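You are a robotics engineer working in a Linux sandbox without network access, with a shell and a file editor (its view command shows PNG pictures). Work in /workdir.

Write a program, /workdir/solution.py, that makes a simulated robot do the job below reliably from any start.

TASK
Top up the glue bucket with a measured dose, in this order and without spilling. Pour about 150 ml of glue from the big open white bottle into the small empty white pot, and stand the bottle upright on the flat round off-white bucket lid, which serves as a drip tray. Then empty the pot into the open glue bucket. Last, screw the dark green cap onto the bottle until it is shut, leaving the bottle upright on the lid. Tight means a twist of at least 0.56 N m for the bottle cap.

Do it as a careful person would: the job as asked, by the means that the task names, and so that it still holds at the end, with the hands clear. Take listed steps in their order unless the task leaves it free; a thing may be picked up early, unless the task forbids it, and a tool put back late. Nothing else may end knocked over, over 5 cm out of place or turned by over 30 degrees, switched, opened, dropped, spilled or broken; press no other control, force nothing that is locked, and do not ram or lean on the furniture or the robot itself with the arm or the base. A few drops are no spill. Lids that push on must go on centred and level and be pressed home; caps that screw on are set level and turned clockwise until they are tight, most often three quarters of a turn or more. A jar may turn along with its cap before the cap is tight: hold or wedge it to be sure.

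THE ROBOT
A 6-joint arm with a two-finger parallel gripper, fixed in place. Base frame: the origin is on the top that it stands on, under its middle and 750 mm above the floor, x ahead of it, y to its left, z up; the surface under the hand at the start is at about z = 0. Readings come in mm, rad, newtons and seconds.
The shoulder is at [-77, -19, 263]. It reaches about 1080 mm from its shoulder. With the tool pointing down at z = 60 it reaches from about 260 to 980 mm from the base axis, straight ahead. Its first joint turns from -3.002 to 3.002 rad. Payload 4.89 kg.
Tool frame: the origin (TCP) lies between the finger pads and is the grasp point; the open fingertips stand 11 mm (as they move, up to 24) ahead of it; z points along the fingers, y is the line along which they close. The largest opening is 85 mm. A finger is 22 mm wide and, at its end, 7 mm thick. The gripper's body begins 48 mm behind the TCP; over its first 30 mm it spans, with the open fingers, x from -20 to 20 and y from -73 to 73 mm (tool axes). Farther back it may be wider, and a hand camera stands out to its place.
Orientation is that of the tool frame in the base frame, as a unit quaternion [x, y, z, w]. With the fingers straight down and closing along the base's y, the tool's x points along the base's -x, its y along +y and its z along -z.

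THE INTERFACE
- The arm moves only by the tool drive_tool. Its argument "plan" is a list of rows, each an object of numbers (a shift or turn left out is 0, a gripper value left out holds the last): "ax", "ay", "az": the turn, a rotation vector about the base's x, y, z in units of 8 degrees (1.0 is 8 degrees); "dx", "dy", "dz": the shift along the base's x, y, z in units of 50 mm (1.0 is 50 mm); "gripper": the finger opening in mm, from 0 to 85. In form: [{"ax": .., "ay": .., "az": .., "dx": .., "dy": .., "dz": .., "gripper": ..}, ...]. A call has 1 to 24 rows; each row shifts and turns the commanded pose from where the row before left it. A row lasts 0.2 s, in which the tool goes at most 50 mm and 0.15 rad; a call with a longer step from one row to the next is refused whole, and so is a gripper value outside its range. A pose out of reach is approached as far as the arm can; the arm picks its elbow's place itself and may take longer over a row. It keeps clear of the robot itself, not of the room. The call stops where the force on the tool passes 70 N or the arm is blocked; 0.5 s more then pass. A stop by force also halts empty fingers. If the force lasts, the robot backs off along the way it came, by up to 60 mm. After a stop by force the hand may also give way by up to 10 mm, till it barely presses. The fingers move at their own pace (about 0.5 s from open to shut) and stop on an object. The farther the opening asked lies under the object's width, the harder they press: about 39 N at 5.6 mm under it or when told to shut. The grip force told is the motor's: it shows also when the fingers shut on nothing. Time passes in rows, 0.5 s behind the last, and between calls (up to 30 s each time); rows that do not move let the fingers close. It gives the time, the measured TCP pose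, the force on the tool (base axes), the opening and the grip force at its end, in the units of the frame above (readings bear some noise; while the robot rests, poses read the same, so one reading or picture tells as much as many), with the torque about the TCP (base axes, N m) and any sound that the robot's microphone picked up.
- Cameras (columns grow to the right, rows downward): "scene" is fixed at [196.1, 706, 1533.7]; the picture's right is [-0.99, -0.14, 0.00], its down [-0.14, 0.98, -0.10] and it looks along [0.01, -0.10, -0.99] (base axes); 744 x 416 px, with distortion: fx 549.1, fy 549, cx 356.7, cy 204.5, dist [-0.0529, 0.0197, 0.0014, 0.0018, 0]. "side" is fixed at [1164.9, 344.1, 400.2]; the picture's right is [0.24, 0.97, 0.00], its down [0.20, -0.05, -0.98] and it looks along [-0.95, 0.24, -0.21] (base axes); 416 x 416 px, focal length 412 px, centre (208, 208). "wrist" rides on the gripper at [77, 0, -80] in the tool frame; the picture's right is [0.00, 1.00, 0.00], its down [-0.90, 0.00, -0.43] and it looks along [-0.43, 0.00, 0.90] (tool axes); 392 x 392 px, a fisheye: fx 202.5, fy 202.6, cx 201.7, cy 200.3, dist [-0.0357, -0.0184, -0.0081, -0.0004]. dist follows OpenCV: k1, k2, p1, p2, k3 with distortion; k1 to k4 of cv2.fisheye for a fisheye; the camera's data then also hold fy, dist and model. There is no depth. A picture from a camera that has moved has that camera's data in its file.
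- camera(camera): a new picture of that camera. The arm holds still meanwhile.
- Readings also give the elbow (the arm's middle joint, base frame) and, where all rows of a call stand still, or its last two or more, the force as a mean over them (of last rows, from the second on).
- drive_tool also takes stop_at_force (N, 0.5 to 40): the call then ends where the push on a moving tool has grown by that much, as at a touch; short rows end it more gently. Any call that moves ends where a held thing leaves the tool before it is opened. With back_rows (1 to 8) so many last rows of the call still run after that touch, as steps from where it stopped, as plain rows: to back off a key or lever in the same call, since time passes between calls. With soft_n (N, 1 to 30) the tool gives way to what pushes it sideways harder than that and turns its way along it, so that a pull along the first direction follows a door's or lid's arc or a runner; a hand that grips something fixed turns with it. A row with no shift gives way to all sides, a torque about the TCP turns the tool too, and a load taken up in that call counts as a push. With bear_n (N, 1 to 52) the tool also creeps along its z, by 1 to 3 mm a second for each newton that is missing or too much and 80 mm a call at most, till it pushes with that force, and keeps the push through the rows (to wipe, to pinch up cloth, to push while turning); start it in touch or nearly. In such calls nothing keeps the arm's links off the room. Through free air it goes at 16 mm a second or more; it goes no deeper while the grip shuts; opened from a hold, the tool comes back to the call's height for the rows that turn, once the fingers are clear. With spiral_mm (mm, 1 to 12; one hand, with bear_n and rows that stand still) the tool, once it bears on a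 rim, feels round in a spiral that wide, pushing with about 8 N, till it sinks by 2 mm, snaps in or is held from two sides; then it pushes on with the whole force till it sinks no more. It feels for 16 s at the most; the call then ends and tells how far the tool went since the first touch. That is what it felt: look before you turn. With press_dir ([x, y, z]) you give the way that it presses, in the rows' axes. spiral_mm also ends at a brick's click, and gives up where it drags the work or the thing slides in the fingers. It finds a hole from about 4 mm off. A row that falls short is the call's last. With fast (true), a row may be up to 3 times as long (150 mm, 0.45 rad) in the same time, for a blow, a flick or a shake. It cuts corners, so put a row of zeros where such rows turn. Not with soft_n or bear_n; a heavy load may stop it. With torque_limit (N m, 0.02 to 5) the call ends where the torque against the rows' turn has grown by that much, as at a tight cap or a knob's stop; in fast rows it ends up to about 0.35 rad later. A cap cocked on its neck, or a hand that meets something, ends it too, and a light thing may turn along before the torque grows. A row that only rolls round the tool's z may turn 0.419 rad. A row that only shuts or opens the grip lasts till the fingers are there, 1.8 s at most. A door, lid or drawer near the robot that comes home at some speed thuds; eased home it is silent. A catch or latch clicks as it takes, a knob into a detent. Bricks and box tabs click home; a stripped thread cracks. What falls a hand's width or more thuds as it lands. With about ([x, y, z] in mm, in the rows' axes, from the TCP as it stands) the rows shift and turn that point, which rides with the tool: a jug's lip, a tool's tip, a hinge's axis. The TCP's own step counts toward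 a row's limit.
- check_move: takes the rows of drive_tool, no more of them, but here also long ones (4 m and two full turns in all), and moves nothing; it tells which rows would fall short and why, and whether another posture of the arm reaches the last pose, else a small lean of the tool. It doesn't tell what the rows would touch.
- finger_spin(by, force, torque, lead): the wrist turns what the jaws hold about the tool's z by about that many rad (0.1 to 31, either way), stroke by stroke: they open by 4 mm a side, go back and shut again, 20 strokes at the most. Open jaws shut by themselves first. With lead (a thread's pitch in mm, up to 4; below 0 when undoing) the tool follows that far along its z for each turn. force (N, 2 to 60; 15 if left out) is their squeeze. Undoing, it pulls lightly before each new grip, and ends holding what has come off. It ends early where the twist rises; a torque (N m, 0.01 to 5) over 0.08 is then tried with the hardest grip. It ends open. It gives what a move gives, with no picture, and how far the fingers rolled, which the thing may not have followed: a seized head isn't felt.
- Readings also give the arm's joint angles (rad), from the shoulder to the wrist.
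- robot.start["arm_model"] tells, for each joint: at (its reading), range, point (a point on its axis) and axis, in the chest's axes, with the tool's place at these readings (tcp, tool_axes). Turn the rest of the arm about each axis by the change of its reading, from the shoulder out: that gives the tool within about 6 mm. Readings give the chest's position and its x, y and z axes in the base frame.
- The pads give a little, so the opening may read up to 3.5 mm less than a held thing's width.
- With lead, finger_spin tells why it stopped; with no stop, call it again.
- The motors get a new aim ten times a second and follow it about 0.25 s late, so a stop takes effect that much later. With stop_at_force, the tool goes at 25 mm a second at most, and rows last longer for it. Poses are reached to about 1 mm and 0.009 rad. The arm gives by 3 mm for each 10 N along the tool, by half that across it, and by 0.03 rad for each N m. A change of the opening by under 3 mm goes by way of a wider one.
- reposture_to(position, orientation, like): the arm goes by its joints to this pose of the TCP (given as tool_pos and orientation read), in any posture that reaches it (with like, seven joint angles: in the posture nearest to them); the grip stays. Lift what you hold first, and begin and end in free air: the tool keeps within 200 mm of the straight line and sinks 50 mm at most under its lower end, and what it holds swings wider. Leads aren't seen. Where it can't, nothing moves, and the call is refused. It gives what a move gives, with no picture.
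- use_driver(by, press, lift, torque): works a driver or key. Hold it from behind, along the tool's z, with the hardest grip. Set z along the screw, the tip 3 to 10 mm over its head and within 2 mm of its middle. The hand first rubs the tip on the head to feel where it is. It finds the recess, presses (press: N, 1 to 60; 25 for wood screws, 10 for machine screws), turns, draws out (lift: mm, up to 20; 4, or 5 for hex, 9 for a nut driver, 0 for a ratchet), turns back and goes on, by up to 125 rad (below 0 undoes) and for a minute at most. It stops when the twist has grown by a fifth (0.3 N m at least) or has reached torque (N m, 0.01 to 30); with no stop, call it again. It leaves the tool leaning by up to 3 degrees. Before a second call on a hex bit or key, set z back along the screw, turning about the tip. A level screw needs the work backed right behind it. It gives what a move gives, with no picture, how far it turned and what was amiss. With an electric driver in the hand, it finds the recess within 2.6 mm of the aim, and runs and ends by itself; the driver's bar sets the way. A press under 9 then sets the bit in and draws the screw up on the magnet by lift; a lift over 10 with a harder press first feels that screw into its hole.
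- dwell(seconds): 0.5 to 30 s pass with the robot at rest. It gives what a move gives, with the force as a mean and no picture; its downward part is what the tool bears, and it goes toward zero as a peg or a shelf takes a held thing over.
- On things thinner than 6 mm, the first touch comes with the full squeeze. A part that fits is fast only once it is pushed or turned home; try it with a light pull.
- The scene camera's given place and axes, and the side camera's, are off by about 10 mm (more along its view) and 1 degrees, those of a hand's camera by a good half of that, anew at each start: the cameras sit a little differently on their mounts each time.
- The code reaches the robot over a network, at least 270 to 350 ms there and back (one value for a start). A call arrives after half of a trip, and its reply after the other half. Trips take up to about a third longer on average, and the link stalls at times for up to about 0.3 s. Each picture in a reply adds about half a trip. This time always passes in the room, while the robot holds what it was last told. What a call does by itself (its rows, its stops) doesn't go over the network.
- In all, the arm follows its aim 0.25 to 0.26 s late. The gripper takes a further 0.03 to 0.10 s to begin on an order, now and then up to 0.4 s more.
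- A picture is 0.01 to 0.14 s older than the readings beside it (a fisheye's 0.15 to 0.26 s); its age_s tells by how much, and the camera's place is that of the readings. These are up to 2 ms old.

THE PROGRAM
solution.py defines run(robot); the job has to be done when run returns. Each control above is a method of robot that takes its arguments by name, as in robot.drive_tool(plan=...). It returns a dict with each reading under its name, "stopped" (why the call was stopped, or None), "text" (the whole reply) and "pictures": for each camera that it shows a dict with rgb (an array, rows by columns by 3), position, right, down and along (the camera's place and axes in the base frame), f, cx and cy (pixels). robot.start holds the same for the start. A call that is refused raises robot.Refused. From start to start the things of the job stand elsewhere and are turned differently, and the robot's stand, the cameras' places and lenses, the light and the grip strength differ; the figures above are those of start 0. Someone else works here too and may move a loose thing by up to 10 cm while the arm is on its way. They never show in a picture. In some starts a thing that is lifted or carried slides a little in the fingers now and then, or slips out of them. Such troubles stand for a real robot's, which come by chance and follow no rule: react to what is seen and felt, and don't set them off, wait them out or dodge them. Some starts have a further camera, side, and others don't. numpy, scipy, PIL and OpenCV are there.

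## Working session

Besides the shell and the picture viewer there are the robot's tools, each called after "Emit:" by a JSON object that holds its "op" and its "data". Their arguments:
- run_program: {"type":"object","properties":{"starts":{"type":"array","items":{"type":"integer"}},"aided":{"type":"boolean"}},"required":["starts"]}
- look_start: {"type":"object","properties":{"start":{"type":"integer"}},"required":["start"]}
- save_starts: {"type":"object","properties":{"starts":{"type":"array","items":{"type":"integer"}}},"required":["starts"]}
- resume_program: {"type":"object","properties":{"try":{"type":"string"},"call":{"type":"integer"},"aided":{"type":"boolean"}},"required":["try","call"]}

Start 0 reads:
time: 0.0
tool_pos: [-135.6, 433.4, 521.7]
orientation: [0.0, 1.0, 0.0, 0.0]
force: [0.9, 0.2, -0.1]
ft_torque: [0.03, 0.02, -0.02]
grip_width: 85.2
finger_force: 0.1
joint angles: [1.709, -0.066, 0.0, 1.44, 1.375, 1.571, 1.709]
elbow: [57.7, -26.8, 689.6]
chest position: [0.1, -0.1, 263.1]
chest axes: [[1.0, 0.0, 0.0], [0.0, 1.0, 0.0], [0.0, 0.0, 1.0]]
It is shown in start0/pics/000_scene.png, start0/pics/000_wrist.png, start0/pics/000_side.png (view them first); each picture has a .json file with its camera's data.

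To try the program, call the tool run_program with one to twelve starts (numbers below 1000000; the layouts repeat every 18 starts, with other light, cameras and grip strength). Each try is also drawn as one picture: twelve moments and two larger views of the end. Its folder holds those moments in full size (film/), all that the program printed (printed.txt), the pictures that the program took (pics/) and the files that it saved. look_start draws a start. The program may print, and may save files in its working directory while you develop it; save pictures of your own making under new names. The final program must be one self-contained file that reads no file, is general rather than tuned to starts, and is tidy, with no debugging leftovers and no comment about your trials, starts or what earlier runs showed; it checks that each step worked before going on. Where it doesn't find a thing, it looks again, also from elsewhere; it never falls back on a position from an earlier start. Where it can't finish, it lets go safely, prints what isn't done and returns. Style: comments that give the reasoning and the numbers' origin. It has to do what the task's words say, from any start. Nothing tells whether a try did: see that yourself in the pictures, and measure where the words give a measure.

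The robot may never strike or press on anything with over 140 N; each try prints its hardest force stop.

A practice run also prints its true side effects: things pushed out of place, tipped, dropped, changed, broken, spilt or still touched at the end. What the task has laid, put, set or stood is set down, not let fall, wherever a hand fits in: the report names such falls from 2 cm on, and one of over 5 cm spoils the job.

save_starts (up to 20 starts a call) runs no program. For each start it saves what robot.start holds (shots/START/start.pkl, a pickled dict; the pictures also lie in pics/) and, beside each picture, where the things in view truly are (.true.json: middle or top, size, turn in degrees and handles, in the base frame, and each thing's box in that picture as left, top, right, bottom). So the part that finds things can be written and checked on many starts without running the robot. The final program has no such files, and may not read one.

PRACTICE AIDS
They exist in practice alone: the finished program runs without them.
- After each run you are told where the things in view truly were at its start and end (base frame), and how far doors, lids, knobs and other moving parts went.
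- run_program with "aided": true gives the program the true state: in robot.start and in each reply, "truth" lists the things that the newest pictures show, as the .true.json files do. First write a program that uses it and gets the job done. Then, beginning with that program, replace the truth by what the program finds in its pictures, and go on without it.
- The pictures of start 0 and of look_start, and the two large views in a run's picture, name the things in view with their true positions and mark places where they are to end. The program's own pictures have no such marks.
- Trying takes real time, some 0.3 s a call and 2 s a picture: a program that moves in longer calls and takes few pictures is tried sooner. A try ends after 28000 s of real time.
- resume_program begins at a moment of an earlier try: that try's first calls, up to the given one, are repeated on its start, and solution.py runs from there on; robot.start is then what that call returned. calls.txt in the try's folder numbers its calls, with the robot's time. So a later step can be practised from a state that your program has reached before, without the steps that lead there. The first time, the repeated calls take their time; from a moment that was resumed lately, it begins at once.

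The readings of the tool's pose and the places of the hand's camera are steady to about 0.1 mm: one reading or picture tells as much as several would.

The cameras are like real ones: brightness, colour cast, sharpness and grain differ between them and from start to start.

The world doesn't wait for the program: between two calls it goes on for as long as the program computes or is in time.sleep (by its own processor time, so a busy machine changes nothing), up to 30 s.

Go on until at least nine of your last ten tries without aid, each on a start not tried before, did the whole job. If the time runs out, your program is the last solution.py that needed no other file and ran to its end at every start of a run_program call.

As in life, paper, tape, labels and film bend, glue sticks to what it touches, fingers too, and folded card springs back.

```bash
cd /workdir; ls -laR . | head -50; cat start0/pics/*.json; nproc; free -g; python3 --version
```

```text
.:
total 16
drwxr-xr-x  4 agent agent 4096 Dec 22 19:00 .
drwxr-xr-x 22 root  root  4096 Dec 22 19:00 ..
drwxr-xr-x  2 agent agent 4096 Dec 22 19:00 pics
drwxr-xr-x  3 agent agent 4096 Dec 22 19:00 start0

./pics:
total 8
drwxr-xr-x 2 agent agent 4096 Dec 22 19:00 .
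drwxr-xr-x 4 agent agent 4096 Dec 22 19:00 ..

./start0:
total 12
drwxr-xr-x 3 agent agent 4096 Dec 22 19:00 .
drwxr-xr-x 4 agent agent 4096 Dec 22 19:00 ..
drwxr-xr-x 2 agent agent 4096 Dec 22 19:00 pics

./start0/pics:
total 856
drwxr-xr-x 2 agent agent   4096 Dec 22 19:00 .
drwxr-xr-x 3 agent agent   4096 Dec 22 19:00 ..
-rw-r--r-- 1 agent agent    275 Jan  1  1970 000_scene.json
-rw-r--r-- 1 agent agent 412444 Jan  1  1970 000_scene.png
-rw-r--r-- 1 agent agent    192 Jan  1  1970 000_side.json
-rw-r--r-- 1 agent agent 230836 Jan  1  1970 000_side.png
-rw-r--r-- 1 agent agent    271 Jan  1  1970 000_wrist.json
-rw-r--r-- 1 agent agent 207113 Jan  1  1970 000_wrist.png
{"position": [196.1, 706.0, 1533.7], "right": [-0.9902, -0.1398, 0.0], "down": [-0.1391, 0.9849, -0.1034], "along": [0.0145, -0.1024, -0.9946], "f": 549.1, "cx": 356.7, "cy": 204.5, "fy": 549.0, "dist": [-0.0529, 0.0197, 0.0014, 0.0018, 0], "model": "radial", "age_s": 0.126}{"position": [1164.9, 344.1, 400.2], "right": [0.2432, 0.97, 0.0], "down": [0.2006, -0.0503, -0.9784], "along": [-0.949, 0.2379, -0.2068], "f": 412.1, "cx": 208.0, "cy": 208.0, "age_s": 0.102}{"position": [-212.1, 433.7, 601.2], "right": [-0.001, 1.0, 0.0011], "down": [0.9031, 0.0004, 0.4294], "along": [0.4294, 0.0015, -0.9031], "f": 202.5, "cx": 201.7, "cy": 200.3, "fy": 202.6, "dist": [-0.0357, -0.0184, -0.0081, -0.0004], "model": "fisheye", "age_s": 0.229}2
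               total        used        free      shared  buff/cache   available
Mem:               3           0           3           0           0           3
Swap:              0           0           0
Python 3.13.15
```

View /workdir/start0/pics/000_scene.png

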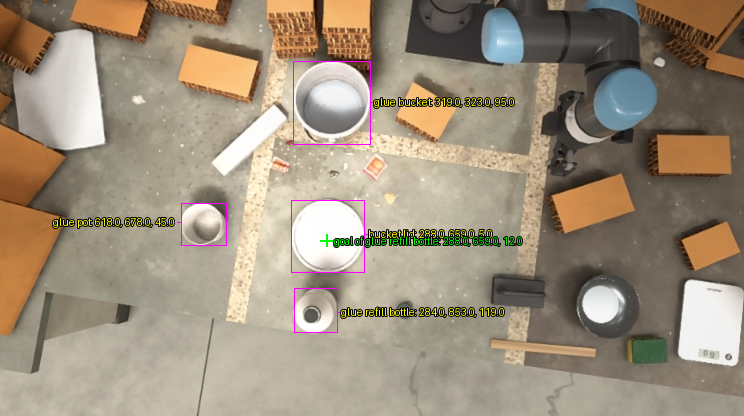

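View /workdir/start0/pics/000_wrist.png

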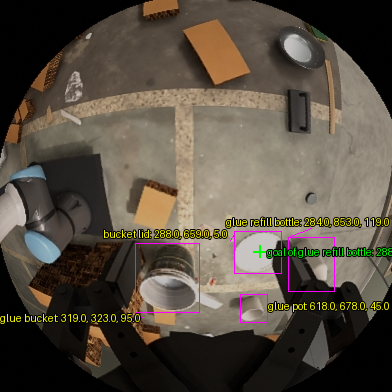

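View /workdir/start0/pics/000_side.png

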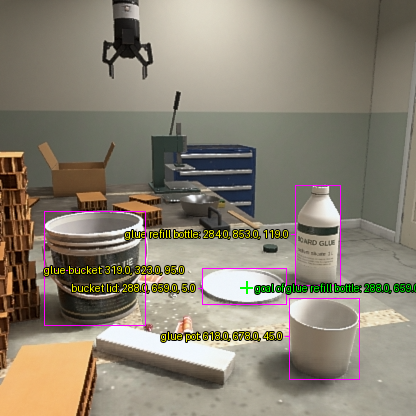

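Emit:
{"op": "save_starts", "data": {"starts": [0,1,2,3,4,5,6,7,8,9,10,11,12,13,14,15,16,17]}}

```text
shots/0: start.pkl, pics/000_scene.true.json, pics/000_wrist.true.json, pics/000_side.true.json
shots/1: start.pkl, pics/000_scene.true.json, pics/000_wrist.true.json, pics/000_side.true.json
shots/2: start.pkl, pics/000_scene.true.json, pics/000_wrist.true.json, pics/000_side.true.json
shots/3: start.pkl, pics/000_scene.true.json, pics/000_wrist.true.json, pics/000_side.true.json
shots/4: start.pkl, pics/000_scene.true.json, pics/000_wrist.true.json, pics/000_side.true.json
shots/5: start.pkl, pics/000_scene.true.json, pics/000_wrist.true.json, pics/000_side.true.json
shots/6: start.pkl, pics/000_scene.true.json, pics/000_wrist.true.json, pics/000_side.true.json
shots/7: start.pkl, pics/000_scene.true.json, pics/000_wrist.true.json, pics/000_side.true.json
shots/8: start.pkl, pics/000_scene.true.json, pics/000_wrist.true.json, pics/000_side.true.json
shots/9: start.pkl, pics/000_scene.true.json, pics/000_wrist.true.json, pics/000_side.true.json
shots/10: start.pkl, pics/000_scene.true.json, pics/000_wrist.true.json, pics/000_side.true.json
shots/11: start.pkl, pics/000_scene.true.json, pics/000_wrist.true.json, pics/000_side.true.json
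shots/12: start.pkl, pics/000_scene.true.json, pics/000_wrist.true.json, pics/000_side.true.json
shots/13: start.pkl, pics/000_scene.true.json, pics/000_wrist.true.json, pics/000_side.true.json
shots/14: start.pkl, pics/000_scene.true.json, pics/000_wrist.true.json, pics/000_side.true.json
shots/15: start.pkl, pics/000_scene.true.json, pics/000_wrist.true.json, pics/000_side.true.json
shots/16: start.pkl, pics/000_scene.true.json, pics/000_wrist.true.json, pics/000_side.true.json
shots/17: start.pkl, pics/000_scene.true.json, pics/000_wrist.true.json, pics/000_side.true.json
```

```bash
cd /workdir; ls -R shots/0; for f in shots/0/pics/*.true.json; do echo $f; cat $f; echo; done; python3 -c "
import pickle, numpy as np
d=pickle.load(open('shots/0/start.pkl','rb'))
for k,v in d.items():
    if k=='pictures':
        for c,p in v.items(): print(c,{a:(b.shape if a=='rgb' else b) for a,b in p.items()})
    else: print(k,repr(v))
"; pip list 2>/dev/null
```

```text
shots/0:
pics
start.pkl

shots/0/pics:
000_scene.json
000_scene.png
000_scene.true.json
000_side.json
000_side.png
000_side.true.json
000_wrist.json
000_wrist.png
000_wrist.true.json
shots/0/pics/000_scene.true.json
{"time_s": 0.0, "things": [{"name": "glue refill bottle", "centre": [284.0, 853.0, 119.0], "size": [100.0, 100.0, 238.0], "yaw": 54.0, "tilt": 0, "foot_top_z": [0.0, 238.0], "box": [294, 288, 337, 332]}, {"name": "glue pot", "centre": [618.0, 678.0, 45.0], "size": [110.0, 107.0, 90.0], "yaw": -1.0, "tilt": 0, "foot_top_z": [0.0, 90.0], "box": [181, 203, 226, 245]}, {"name": "bucket lid", "centre": [288.0, 659.0, 5.0], "size": [202.0, 202.0, 9.0], "yaw": -175.0, "tilt": 0, "foot_top_z": [0.0, 9.0], "box": [291, 200, 364, 272]}, {"name": "glue bucket", "centre": [319.0, 323.0, 95.0], "size": [185.0, 182.0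, 190.0], "yaw": -172.0, "tilt": 0, "foot_top_z": [0.0, 190.0], "box": [293, 61, 370, 144]}]}
shots/0/pics/000_side.true.json
{"time_s": 0.0, "things": [{"name": "glue refill bottle", "centre": [284.0, 853.0, 119.0], "size": [100.0, 100.0, 238.0], "yaw": 54.0, "tilt": 0, "foot_top_z": [0.0, 238.0], "box": [295, 185, 340, 285]}, {"name": "glue pot", "centre": [618.0, 678.0, 45.0], "size": [110.0, 107.0, 90.0], "yaw": -1.0, "tilt": 0, "foot_top_z": [0.0, 90.0], "box": [289, 298, 359, 379]}, {"name": "bucket lid", "centre": [288.0, 659.0, 5.0], "size": [202.0, 202.0, 9.0], "yaw": -175.0, "tilt": 0, "foot_top_z": [0.0, 9.0], "box": [202, 268, 286, 304]}, {"name": "glue bucket", "centre": [319.0, 323.0, 95.0], "size": [185.0, 182.0, 190.0], "yaw": -172.0, "tilt": 0, "foot_top_z": [0.0, 190.0], "box": [44, 211, 145, 325]}]}
shots/0/pics/000_wrist.true.json
{"time_s": 0.0, "things": [{"name": "glue refill bottle", "centre": [284.0, 853.0, 119.0], "size": [100.0, 100.0, 238.0], "yaw": 54.0, "tilt": 0, "foot_top_z": [0.0, 238.0], "box": [288, 237, 334, 291]}, {"name": "glue pot", "centre": [618.0, 678.0, 45.0], "size": [110.0, 107.0, 90.0], "yaw": -1.0, "tilt": 0, "foot_top_z": [0.0, 90.0], "box": [240, 294, 267, 322]}, {"name": "bucket lid", "centre": [288.0, 659.0, 5.0], "size": [202.0, 202.0, 9.0], "yaw": -175.0, "tilt": 0, "foot_top_z": [0.0, 9.0], "box": [234, 231, 281, 273]}, {"name": "glue bucket", "centre": [319.0, 323.0, 95.0], "size": [185.0, 182.0, 190.0], "yaw": -172.0, "tilt": 0, "foot_top_z": [0.0, 190.0], "box": [135, 243, 199, 312]}]}
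stopped None
text 'time: 0.0\ntool_pos: [-135.6, 433.4, 521.7]\norientation: [0.0, 1.0, 0.0, 0.0]\nforce: [0.9, 0.2, -0.1]\nft_torque: [0.03, 0.02, -0.02]\ngrip_width: 85.2\nfinger_force: 0.1\njoint angles: [1.709, -0.066, 0.0, 1.44, 1.375, 1.571, 1.709]\nelbow: [57.7, -26.8, 689.6]\nchest position: [0.1, -0.1, 263.1]\nchest axes: [[1.0, 0.0, 0.0], [0.0, 1.0, 0.0], [0.0, 0.0, 1.0]]'
time 0.0
tool_pos [-135.6, 433.4, 521.7]
orientation [0.0, 1.0, 0.0, 0.0]
force [0.9, 0.2, -0.1]
ft_torque [0.03, 0.02, -0.02]
grip_width 85.2
finger_force 0.1
joint angles [1.709, -0.066, 0.0, 1.44, 1.375, 1.571, 1.709]
elbow [57.7, -26.8, 689.6]
chest position [0.1, -0.1, 263.1]
chest axes [[1.0, 0.0, 0.0], [0.0, 1.0, 0.0], [0.0, 0.0, 1.0]]
scene {'position': array([ 196.1,  706. , 1533.7]), 'right': array([-0.9902, -0.1398,  0.    ]), 'down': array([-0.1391,  0.9849, -0.1034]), 'along': array([ 0.0145, -0.1024, -0.9946]), 'f': 549.1, 'cx': 356.7, 'cy': 204.5, 'fy': 549.0, 'dist': array([-0.0529,  0.0197,  0.0014,  0.0018,  0.    ]), 'model': 'radial', 'age_s': 0.126, 'rgb': (416, 744, 3)}
wrist {'position': array([-212.1,  433.7,  601.2]), 'right': array([-0.001 ,  1.    ,  0.0011]), 'down': array([9.031e-01, 4.000e-04, 4.294e-01]), 'along': array([ 0.4294,  0.0015, -0.9031]), 'f': 202.5, 'cx': 201.7, 'cy': 200.3, 'fy': 202.6, 'dist': array([-0.0357, -0.0184, -0.0081, -0.0004]), 'model': 'fisheye', 'age_s': 0.229, 'rgb': (392, 392, 3)}
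side {'position': array([1164.9,  344.1,  400.2]), 'right': array([0.2432, 0.97  , 0.    ]), 'down': array([ 0.2006, -0.0503, -0.9784]), 'along': array([-0.949 ,  0.2379, -0.2068]), 'f': 412.1, 'cx': 208.0, 'cy': 208.0, 'age_s': 0.102, 'rgb': (416, 416, 3)}
arm_model {'at': [1.70885, -0.0665, 0.0, 1.44077, 1.37445, 1.57045, 1.70903], 'range': [[-2.96706, 2.96706], [-1.65806, 1.95477], [0.0, 0.0], [0.03491, 2.86234], [-1.15192, 4.76475], [-2.96706, 2.96706], [-3.05433, 3.05433]], 'point': [[60.0, 0.0, 0.0], [-76.7, -19.0, 0.0], [-76.7, -19.0, 0.0], [57.0, -28.9, 424.1], [4.1, 351.9, 500.6], [-121.7, 334.4, 500.6], [-135.5, 433.5, 400.7]], 'axis': [[0.0, 0.0, 1.0], [-0.9905, -0.1376, 0.0], [0.0, 0.0, 0.0], [-0.9905, -0.1376, 0.0], [0.9905, 0.1376, 0.0], [0.1376, -0.9905, -0.0003], [-0.0005, 0.0002, -1.0]], 'slides': [False, False, False, False, False, False, False], 'tcp': [-135.6, 433.5, 258.6], 'tool_axes': [[-1.0, 0.0002, 0.0005], [0.0002, 1.0, 0.0002], [-0.0005, 0.0002, -1.0]]}
```

```bash
cd /workdir; python3 -c "
import pickle, numpy as np, json, glob, os
from PIL import Image
for s in range(18):
    d=pickle.load(open(f'shots/{s}/start.pkl','rb'))
    print(s,d['tool_pos'],d['orientation'],d['joint angles'],d['chest position'],list(d['pictures']), d['arm_model']['point'][0])
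    for c,p in d['pictures'].items(): print('   ',c,np.round(p['position']),p['along'],p['right'],p['f'],p['rgb'].shape)
    seen={}
    for f in glob.glob(f'shots/{s}/pics/*.true.json'):
        for t in json.load(open(f))['things']: seen[t['name']]=t
    for n,t in seen.items(): print('      ',n,t['centre'],t['size'],t['yaw'])
ims=[Image.open(f'shots/{s}/pics/000_scene.png') for s in range(18)]
print([i.size for i in ims])
"; python3 -c "import numpy,scipy,cv2,PIL;print(numpy.__version__,scipy.__version__,cv2.__version__,PIL.__version__)"; python3 -c "import matplotlib" ; python3 -c "import torch"; python3 -c "import sklearn"; which gcc g++
```

```text
0 [-135.6, 433.4, 521.7] [0.0, 1.0, 0.0, 0.0] [1.709, -0.066, 0.0, 1.44, 1.375, 1.571, 1.709] [0.1, -0.1, 263.1] ['scene', 'wrist', 'side'] [60.0, 0.0, 0.0]
    scene [ 196.  706. 1534.] [ 0.0145 -0.1024 -0.9946] [-0.9902 -0.1398  0.    ] 549.1 (416, 744, 3)
    wrist [-212.  434.  601.] [ 0.4294  0.0015 -0.9031] [-0.001   1.      0.0011] 202.5 (392, 392, 3)
    side [1165.  344.  400.] [-0.949   0.2379 -0.2068] [0.2432 0.97   0.    ] 412.1 (416, 416, 3)
       glue refill bottle [284.0, 853.0, 119.0] [100.0, 100.0, 238.0] 54.0
       glue pot [618.0, 678.0, 45.0] [110.0, 107.0, 90.0] -1.0
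       bucket lid [288.0, 659.0, 5.0] [202.0, 202.0, 9.0] -175.0
       glue bucket [319.0, 323.0, 95.0] [185.0, 182.0, 190.0] -172.0
1 [191.0, -434.3, 543.4] [-0.001, 1.0, 0.0, 0.0] [-1.578, -0.108, 0.0, 1.422, 1.314, 1.571, -1.578] [0.1, 0.0, 263.1] ['scene', 'wrist', 'side'] [60.0, 0.0, 0.0]
    scene [ 744. -589. 1128.] [-0.2421  0.2687 -0.9323] [0.7429 0.6694 0.    ] 453.4 (416, 744, 3)
    wrist [ 115. -434.  623.] [ 4.303e-01  2.000e-04 -9.027e-01] [-1.8e-03  1.0e+00 -7.0e-04] 202.5 (392, 392, 3)
    side [-128. -852.  477.] [ 0.7087  0.6641 -0.2381] [ 0.6837 -0.7297  0.    ] 413.6 (416, 416, 3)
       glue refill bottle [697.0, -521.0, 119.0] [100.0, 100.0, 238.0] 40.0
       glue pot [342.0, -411.0, 45.0] [110.0, 107.0, 90.0] -152.0
       bucket lid [495.0, -240.0, 5.0] [202.0, 202.0, 9.0] -45.0
       glue bucket [713.0, -38.0, 95.0] [185.0, 182.0, 190.0] -37.0
2 [392.8, 265.1, 556.8] [0.0, 1.0, 0.0, 0.0] [0.353, -0.166, 0.0, 1.435, 1.269, 1.571, 0.353] [0.0, 0.0, 263.0] ['scene', 'wrist', 'side'] [60.0, 0.0, 0.0]
    scene [ 238.  862. 1502.] [-0.0523 -0.1814 -0.982 ] [-0.9609  0.2769  0.    ] 549.1 (416, 744, 3)
    wrist [316. 265. 636.] [ 4.307e-01 -9.000e-04 -9.026e-01] [-0.0011  1.     -0.0015] 202.5 (392, 392, 3)
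    side [1068.  381.  436.] [-0.9568  0.2399 -0.1645] [0.2432 0.97   0.    ] 358.5 (416, 416, 3)
       glue refill bottle [137.0, 880.0, 119.0] [100.0, 100.0, 238.0] 99.0
       glue pot [390.0, 830.0, 45.0] [110.0, 107.0, 90.0] -63.0
       bucket lid [280.0, 620.0, 5.0] [202.0, 202.0, 9.0] -180.0
       glue bucket [269.0, 323.0, 95.0] [185.0, 182.0, 190.0] -172.0
       honeycomb pad [457.0, -111.0, 344.0] [203.0, 106.0, 30.0] -81.0
3 [389.7, 189.2, 517.3] [0.0, 1.0, 0.0, 0.001] [0.161, -0.302, 0.0, 1.641, 1.34, 1.571, 0.161] [-0.1, -0.1, 262.8] ['scene', 'wrist', 'side'] [60.0, 0.0, 0.0]
    scene [ 356.  748. 1522.] [-0.1202 -0.0563 -0.9911] [-0.4243  0.9055  0.    ] 549.1 (416, 744, 3)
    wrist [312. 190. 596.] [ 4.311e-01 -5.000e-04 -9.023e-01] [ 6.e-04  1.e+00 -2.e-04] 202.5 (392, 392, 3)
    side [1338. 1090.  549.] [-0.855  -0.4465 -0.264 ] [-0.4629  0.8864  0.    ] 571.5 (416, 416, 3)
       glue refill bottle [198.0, 786.0, 119.0] [100.0, 100.0, 238.0] -180.0
       glue pot [441.0, 861.0, 45.0] [110.0, 107.0, 90.0] 7.0
       bucket lid [280.0, 620.0, 5.0] [202.0, 202.0, 9.0] -180.0
       glue bucket [269.0, 323.0, 95.0] [185.0, 182.0, 190.0] -172.0
       honeycomb pad [405.0, 75.0, 164.0] [203.0, 106.0, 30.0] -80.0
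4 [305.2, 434.0, 467.1] [0.0, 1.0, 0.0, 0.0] [0.785, -0.026, 0.0, 1.545, 1.517, 1.571, 0.785] [0.1, -0.0, 263.1] ['scene', 'wrist', 'side'] [60.0, 0.0, 0.0]
    scene [ 286.  858. 1038.] [-0.0658 -0.3031 -0.9507] [-0.9773  0.212   0.    ] 461.4 (416, 744, 3)
    wrist [228. 434. 546.] [ 4.288e-01 -1.000e-04 -9.034e-01] [8.e-04 1.e+00 2.e-04] 202.5 (392, 392, 3)
    side [-583.  505.  510.] [ 0.9449  0.0741 -0.3189] [ 0.0782 -0.9969  0.    ] 390.0 (416, 416, 3)
       glue refill bottle [223.0, 821.0, 119.0] [100.0, 100.0, 238.0] -10.0
       glue pot [485.0, 673.0, 45.0] [110.0, 107.0, 90.0] -151.0
       bucket lid [280.0, 620.0, 5.0] [202.0, 202.0, 9.0] 180.0
       glue bucket [269.0, 323.0, 95.0] [185.0, 182.0, 190.0] -172.0
       honeycomb pad [403.0, 73.0, 224.0] [203.0, 106.0, 30.0] -79.0
2.3.5 1.16.1 4.12.0 12.3.0Traceback (most recent call last):
  File "<string>", line 11, in <module>
    for n,t in seen.items(): print('      ',n,t['centre'],t['size'],t['yaw'])
                                                          ~^^^^^^^^
KeyError: 'size'
Traceback (most recent call last):
  File "<string>", line 1, in <module>
    import matplotlib
ModuleNotFoundError: No module named 'matplotlib'
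Traceback (most recent call last):
  File "<string>", line 1, in <module>
    import torch
ModuleNotFoundError: No module named 'torch'
Traceback (most recent call last):
  File "<string>", line 1, in <module>
    import sklearn
ModuleNotFoundError: No module named 'sklearn'
which: no gcc in (/usr/local/sbin:/usr/local/bin:/usr/sbin:/usr/bin:/sbin:/bin)
which: no g++ in (/usr/local/sbin:/usr/local/bin:/usr/sbin:/usr/bin:/sbin:/bin)
```

```bash
cd /workdir; python3 -c "
import pickle, numpy as np, json, glob, os
from PIL import Image
for s in range(18):
    d=pickle.load(open(f'shots/{s}/start.pkl','rb'))
    print(s,d['tool_pos'],d['joint angles'],list(d['pictures']))
    for c,p in d['pictures'].items():
        if c!='wrist': print('   ',c,np.round(p['position']),p['along'],p['f'],p['rgb'].shape)
    seen={}
    for f in glob.glob(f'shots/{s}/pics/*.true.json'):
        for t in json.load(open(f))['things']: seen[t['name']]=t
    for n,t in seen.items():
        if 'size' in t: print('      ',n,t['centre'],t['size'],t['yaw'], 'r=%.0f'%np.hypot(t['centre'][0]-60,t['centre'][1]))
        else: print('      ',t)
ims=[Image.open(f'shots/{s}/pics/000_scene.png') for s in range(18)]
for k in range(3):
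    M=Image.new('RGB',(744*2,416*3))
    for i in range(6): M.paste(ims[k*6+i],((i%2)*744,(i//2)*416))
    M.save(f'/workdir/pics/scene_m{k}.png')
for c,w in (('side',416),('wrist',392)):
  for k in range(2):
    M=Image.new('RGB',(w*3,w*3))
    for i in range(9): M.paste(Image.open(f'shots/{k*9+i}/pics/000_{c}.png'),((i%3)*w,(i//3)*w))
    M.save(f'/workdir/pics/{c}_m{k}.png')
"
```

```text
0 [-135.6, 433.4, 521.7] [1.709, -0.066, 0.0, 1.44, 1.375, 1.571, 1.709] ['scene', 'wrist', 'side']
    scene [ 196.  706. 1534.] [ 0.0145 -0.1024 -0.9946] 549.1 (416, 744, 3)
    side [1165.  344.  400.] [-0.949   0.2379 -0.2068] 412.1 (416, 416, 3)
       glue refill bottle [284.0, 853.0, 119.0] [100.0, 100.0, 238.0] 54.0 r=882
       glue pot [618.0, 678.0, 45.0] [110.0, 107.0, 90.0] -1.0 r=878
       bucket lid [288.0, 659.0, 5.0] [202.0, 202.0, 9.0] -175.0 r=697
       glue bucket [319.0, 323.0, 95.0] [185.0, 182.0, 190.0] -172.0 r=414
1 [191.0, -434.3, 543.4] [-1.578, -0.108, 0.0, 1.422, 1.314, 1.571, -1.578] ['scene', 'wrist', 'side']
    scene [ 744. -589. 1128.] [-0.2421  0.2687 -0.9323] 453.4 (416, 744, 3)
    side [-128. -852.  477.] [ 0.7087  0.6641 -0.2381] 413.6 (416, 416, 3)
       glue refill bottle [697.0, -521.0, 119.0] [100.0, 100.0, 238.0] 40.0 r=823
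       glue pot [342.0, -411.0, 45.0] [110.0, 107.0, 90.0] -152.0 r=498
       bucket lid [495.0, -240.0, 5.0] [202.0, 202.0, 9.0] -45.0 r=497
       glue bucket [713.0, -38.0, 95.0] [185.0, 182.0, 190.0] -37.0 r=654
2 [392.8, 265.1, 556.8] [0.353, -0.166, 0.0, 1.435, 1.269, 1.571, 0.353] ['scene', 'wrist', 'side']
    scene [ 238.  862. 1502.] [-0.0523 -0.1814 -0.982 ] 549.1 (416, 744, 3)
    side [1068.  381.  436.] [-0.9568  0.2399 -0.1645] 358.5 (416, 416, 3)
       glue refill bottle [137.0, 880.0, 119.0] [100.0, 100.0, 238.0] 99.0 r=883
       glue pot [390.0, 830.0, 45.0] [110.0, 107.0, 90.0] -63.0 r=893
       bucket lid [280.0, 620.0, 5.0] [202.0, 202.0, 9.0] -180.0 r=658
       glue bucket [269.0, 323.0, 95.0] [185.0, 182.0, 190.0] -172.0 r=385
       honeycomb pad [457.0, -111.0, 344.0] [203.0, 106.0, 30.0] -81.0 r=412
3 [389.7, 189.2, 517.3] [0.161, -0.302, 0.0, 1.641, 1.34, 1.571, 0.161] ['scene', 'wrist', 'side']
    scene [ 356.  748. 1522.] [-0.1202 -0.0563 -0.9911] 549.1 (416, 744, 3)
    side [1338. 1090.  549.] [-0.855  -0.4465 -0.264 ] 571.5 (416, 416, 3)
       glue refill bottle [198.0, 786.0, 119.0] [100.0, 100.0, 238.0] -180.0 r=798
       glue pot [441.0, 861.0, 45.0] [110.0, 107.0, 90.0] 7.0 r=942
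       bucket lid [280.0, 620.0, 5.0] [202.0, 202.0, 9.0] -180.0 r=658
       glue bucket [269.0, 323.0, 95.0] [185.0, 182.0, 190.0] -172.0 r=385
       honeycomb pad [405.0, 75.0, 164.0] [203.0, 106.0, 30.0] -80.0 r=353
4 [305.2, 434.0, 467.1] [0.785, -0.026, 0.0, 1.545, 1.517, 1.571, 0.785] ['scene', 'wrist', 'side']
    scene [ 286.  858. 1038.] [-0.0658 -0.3031 -0.9507] 461.4 (416, 744, 3)
    side [-583.  505.  510.] [ 0.9449  0.0741 -0.3189] 390.0 (416, 416, 3)
       glue refill bottle [223.0, 821.0, 119.0] [100.0, 100.0, 238.0] -10.0 r=837
       glue pot [485.0, 673.0, 45.0] [110.0, 107.0, 90.0] -151.0 r=796
       bucket lid [280.0, 620.0, 5.0] [202.0, 202.0, 9.0] 180.0 r=658
       glue bucket [269.0, 323.0, 95.0] [185.0, 182.0, 190.0] -172.0 r=385
       honeycomb pad [403.0, 73.0, 224.0] [203.0, 106.0, 30.0] -79.0 r=351
       {'name': 'bucket handle', 'centre': [322.0, 330.0, 94.0], 'handles': [[355.0, 335.0, 62.0]], 'moves': 'turns', 'axis': [0.14, -0.99, 0.0], 'pivot': [269.0, 323.0, 148.0], 'now': -135.0, 'shut_open': [-135.0, 135.0], 'box': [261, 126, 315, 157]}
5 [486.3, 278.8, 505.3] [0.312, 0.009, 0.0, 1.41, 1.419, 1.571, 0.312] ['scene', 'wrist', 'side']
    scene [  42.  616. 1187.] [ 0.2455 -0.0338 -0.9688] 418.0 (416, 744, 3)
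    side [-294. 1327.  462.] [ 0.6178 -0.7355 -0.2781] 358.6 (416, 416, 3)
       glue refill bottle [35.0, 656.0, 119.0] [100.0, 100.0, 238.0] -174.0 r=656
       glue pot [544.0, 859.0, 45.0] [110.0, 107.0, 90.0] -49.0 r=986
       bucket lid [215.0, 853.0, 5.0] [202.0, 202.0, 9.0] -95.0 r=867
       glue bucket [269.0, 323.0, 95.0] [185.0, 182.0, 190.0] -172.0 r=385
       honeycomb pad [256.0, 96.0, 194.0] [203.0, 106.0, 30.0] -83.0 r=218
6 [-219.6, 420.4, 517.2] [1.888, 0.003, 0.0, 1.384, 1.388, 1.571, 1.888] ['scene', 'wrist', 'side']
    scene [  49.  823. 1216.] [ 0.0781 -0.2247 -0.9713] 494.1 (416, 744, 3)
    side [-751.  387.  623.] [ 0.9171  0.1763 -0.3575] 474.8 (416, 416, 3)
       glue refill bottle [118.0, 893.0, 119.0] [100.0, 100.0, 238.0] -4.0 r=895
       glue pot [454.0, 875.0, 45.0] [110.0, 107.0, 90.0] -147.0 r=960
       bucket lid [280.0, 620.0, 5.0] [202.0, 202.0, 9.0] -180.0 r=658
       glue bucket [269.0, 323.0, 95.0] [185.0, 182.0, 190.0] -172.0 r=385
7 [69.1, 382.0, 560.0] [1.189, -0.267, 0.0, 1.503, 1.236, 1.571, 1.189] ['scene', 'wrist', 'side']
    scene [ 176.  675. 1584.] [ 0.0894 -0.0673 -0.9937] 549.1 (416, 744, 3)
    side [-680.  490.  496.] [ 0.9722  0.0382 -0.2309] 422.0 (416, 416, 3)
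       glue refill bottle [103.0, 824.0, 119.0] [100.0, 100.0, 238.0] 173.0 r=825
       glue pot [553.0, 797.0, 45.0] [110.0, 107.0, 90.0] -97.0 r=937
       bucket lid [291.0, 562.0, 5.0] [202.0, 202.0, 9.0] 0.0 r=608
       glue bucket [269.0, 273.0, 95.0] [185.0, 182.0, 190.0] -172.0 r=344
8 [-191.6, 496.8, 464.9] [1.796, 0.115, 0.0, 1.4, 1.515, 1.571, 1.796] ['scene', 'wrist', 'side']
    scene [ 173.  731. 1460.] [-0.0228 -0.104  -0.9943] 549.1 (416, 744, 3)
    side [-820. 1220.  504.] [ 0.8229 -0.5205 -0.2278] 555.9 (416, 416, 3)
       glue refill bottle [207.0, 856.0, 119.0] [100.0, 100.0, 238.0] -134.0 r=869
       glue pot [478.0, 667.0, 45.0] [110.0, 107.0, 90.0] 66.0 r=787
       bucket lid [280.0, 620.0, 5.0] [202.0, 202.0, 9.0] -180.0 r=658
       glue bucket [269.0, 323.0, 95.0] [185.0, 182.0, 190.0] -172.0 r=385
9 [-92.1, 459.3, 503.5] [1.611, -0.054, 0.0, 1.477, 1.424, 1.573, 1.611] ['scene', 'wrist', 'side']
    scene [ 294.  733. 1151.] [-0.1136 -0.1387 -0.9838] 355.1 (416, 744, 3)
    side [ 950. 1111.  471.] [-0.7867 -0.5168 -0.3376] 433.3 (416, 416, 3)
       glue refill bottle [277.0, 831.0, 119.0] [100.0, 100.0, 238.0] -148.0 r=859
       glue pot [550.0, 737.0, 45.0] [110.0, 107.0, 90.0] 47.0 r=885
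       bucket lid [280.0, 620.0, 5.0] [202.0, 202.0, 9.0] 180.0 r=658
       glue bucket [269.0, 323.0, 95.0] [185.0, 182.0, 190.0] -172.0 r=385
10 [383.0, 237.3, 550.2] [0.293, -0.23, 0.0, 1.503, 1.272, 1.571, 0.293] ['scene', 'wrist', 'side']
    scene [  56.  871. 1152.] [ 0.3181 -0.2601 -0.9117] 384.3 (416, 744, 3)
    side [-692. 1377.  586.] [ 0.7814 -0.5662 -0.2623] 571.5 (416, 416, 3)
       glue refill bottle [161.0, 820.0, 119.0] [100.0, 100.0, 238.0] -13.0 r=826
       glue pot [540.0, 861.0, 45.0] [110.0, 107.0, 90.0] 85.0 r=986
       bucket lid [330.0, 620.0, 5.0] [202.0, 202.0, 9.0] 180.0 r=676
       glue bucket [319.0, 323.0, 95.0] [185.0, 182.0, 190.0] -172.0 r=414
       honeycomb pad [507.0, -111.0, 344.0] [203.0, 106.0, 30.0] -81.0 r=461
11 [416.5, 227.1, 547.1] [0.244, -0.18, 0.0, 1.471, 1.292, 1.571, 0.244] ['scene', 'wrist', 'side']
    scene [  81.  972. 1428.] [ 0.179  -0.353  -0.9183] 456.7 (416, 744, 3)
    side [-577.  457.  550.] [ 0.9375  0.1303 -0.3226] 391.4 (416, 416, 3)
       glue refill bottle [141.0, 842.0, 119.0] [100.0, 100.0, 238.0] -40.0 r=846
       glue pot [550.0, 692.0, 45.0] [110.0, 107.0, 90.0] 24.0 r=848
       bucket lid [280.0, 620.0, 5.0] [202.0, 202.0, 9.0] -180.0 r=658
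       glue bucket [269.0, 323.0, 95.0] [185.0, 182.0, 190.0] -172.0 r=385
       honeycomb pad [405.0, 75.0, 164.0] [203.0, 106.0, 30.0] -80.0 r=353
12 [314.9, 418.4, 537.5] [0.747, -0.023, 0.0, 1.358, 1.335, 1.571, 0.747] ['scene', 'wrist', 'side']
    scene [ 213.  870. 1167.] [ 0.1384 -0.2003 -0.9699] 500.0 (416, 744, 3)
    side [-508.  363.  644.] [ 0.8819  0.233  -0.4099] 405.9 (416, 416, 3)
       glue refill bottle [285.0, 874.0, 119.0] [100.0, 100.0, 238.0] -144.0 r=902
       glue pot [696.0, 762.0, 45.0] [110.0, 107.0, 90.0] 168.0 r=993
       bucket lid [330.0, 620.0, 5.0] [202.0, 202.0, 9.0] 180.0 r=676
       glue bucket [319.0, 323.0, 95.0] [185.0, 182.0, 190.0] -172.0 r=414
       honeycomb pad [454.0, 77.0, 284.0] [203.0, 106.0, 30.0] -80.0 r=401
13 [-103.2, 463.5, 493.0] [1.634, -0.038, 0.0, 1.489, 1.452, 1.573, 1.634] ['scene', 'wrist', 'side']
    scene [ 164.  916. 1134.] [ 0.0927 -0.3197 -0.943 ] 512.8 (416, 744, 3)
    side [-663.  468.  421.] [ 0.9806  0.1019 -0.1675] 411.1 (416, 416, 3)
       glue refill bottle [209.0, 824.0, 119.0] [100.0, 100.0, 238.0] -132.0 r=837
       glue pot [604.0, 793.0, 45.0] [110.0, 107.0, 90.0] -31.0 r=962
       bucket lid [398.0, 642.0, 5.0] [202.0, 202.0, 9.0] -88.0 r=726
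       glue bucket [269.0, 323.0, 95.0] [185.0, 182.0, 190.0] -172.0 r=385
14 [362.8, 255.8, 493.1] [0.358, -0.271, 0.0, 1.681, 1.41, 1.571, 0.358] ['scene', 'wrist', 'side']
    scene [ 105.  520. 1490.] [ 0.1159 -0.0276 -0.9929] 549.1 (416, 744, 3)
    side [1053.  877.  535.] [-0.8297 -0.3723 -0.4159] 418.6 (416, 416, 3)
       glue refill bottle [37.0, 650.0, 119.0] [100.0, 100.0, 238.0] 162.0 r=650
       glue pot [593.0, 655.0, 45.0] [110.0, 107.0, 90.0] 19.0 r=844
       bucket lid [238.0, 732.0, 5.0] [202.0, 202.0, 9.0] -97.0 r=753
       glue bucket [269.0, 273.0, 95.0] [185.0, 182.0, 190.0] -172.0 r=344
       honeycomb pad [256.0, 49.0, 164.0] [203.0, 106.0, 30.0] -84.0 r=202
       {'name': 'bucket handle', 'centre': [322.0, 280.0, 94.0], 'handles': [[355.0, 285.0, 62.0]], 'moves': 'turns', 'axis': [0.14, -0.99, 0.0], 'pivot': [269.0, 273.0, 148.0], 'now': -135.0, 'shut_open': [-135.0, 135.0], 'box': [398, 167, 405, 198]}
15 [-99.0, 463.9, 477.7] [1.623, -0.045, 0.0, 1.532, 1.489, 1.571, 1.623] ['scene', 'wrist', 'side']
    scene [  55.  683. 1116.] [ 0.1499 -0.0495 -0.9875] 447.5 (416, 744, 3)
    side [-523.  868.  608.] [ 0.7993 -0.362  -0.4797] 484.8 (416, 416, 3)
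       glue refill bottle [72.0, 680.0, 119.0] [100.0, 100.0, 238.0] -10.0 r=680
       glue pot [473.0, 742.0, 45.0] [110.0, 107.0, 90.0] -159.0 r=849
       bucket lid [280.0, 620.0, 5.0] [202.0, 202.0, 9.0] -180.0 r=658
       glue bucket [269.0, 323.0, 95.0] [185.0, 182.0, 190.0] -172.0 r=385
16 [450.3, 266.8, 508.0] [0.312, -0.079, 0.0, 1.487, 1.408, 1.571, 0.312] ['scene', 'wrist', 'side']
    scene [ 685.   74. 1107.] [-0.1765  0.0234 -0.984 ] 464.3 (416, 744, 3)
    side [ 170. -480.  591.] [ 0.5121  0.7329 -0.4479] 454.9 (416, 416, 3)
       glue refill bottle [707.0, 140.0, 119.0] [100.0, 100.0, 238.0] 18.0 r=662
       glue pot [559.0, -57.0, 45.0] [110.0, 107.0, 90.0] 105.0 r=502
       bucket lid [520.0, 180.0, 5.0] [202.0, 202.0, 9.0] 0.0 r=494
       glue bucket [531.0, 477.0, 95.0] [185.0, 182.0, 190.0] 8.0 r=670
17 [-78.4, 467.7, 518.8] [1.58, -0.038, 0.0, 1.421, 1.384, 1.571, 1.58] ['scene', 'wrist', 'side']
    scene [ 142.  748. 1553.] [ 0.109  -0.0534 -0.9926] 549.1 (416, 744, 3)
    side [-978.  240.  602.] [ 0.9282  0.2454 -0.2797] 571.5 (416, 416, 3)
       glue refill bottle [158.0, 854.0, 119.0] [100.0, 100.0, 238.0] 121.0 r=860
       glue pot [507.0, 867.0, 45.0] [110.0, 107.0, 90.0] -77.0 r=975
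       bucket lid [251.0, 619.0, 5.0] [202.0, 202.0, 9.0] -172.0 r=648
       glue bucket [269.0, 323.0, 95.0] [185.0, 182.0, 190.0] -172.0 r=385
```

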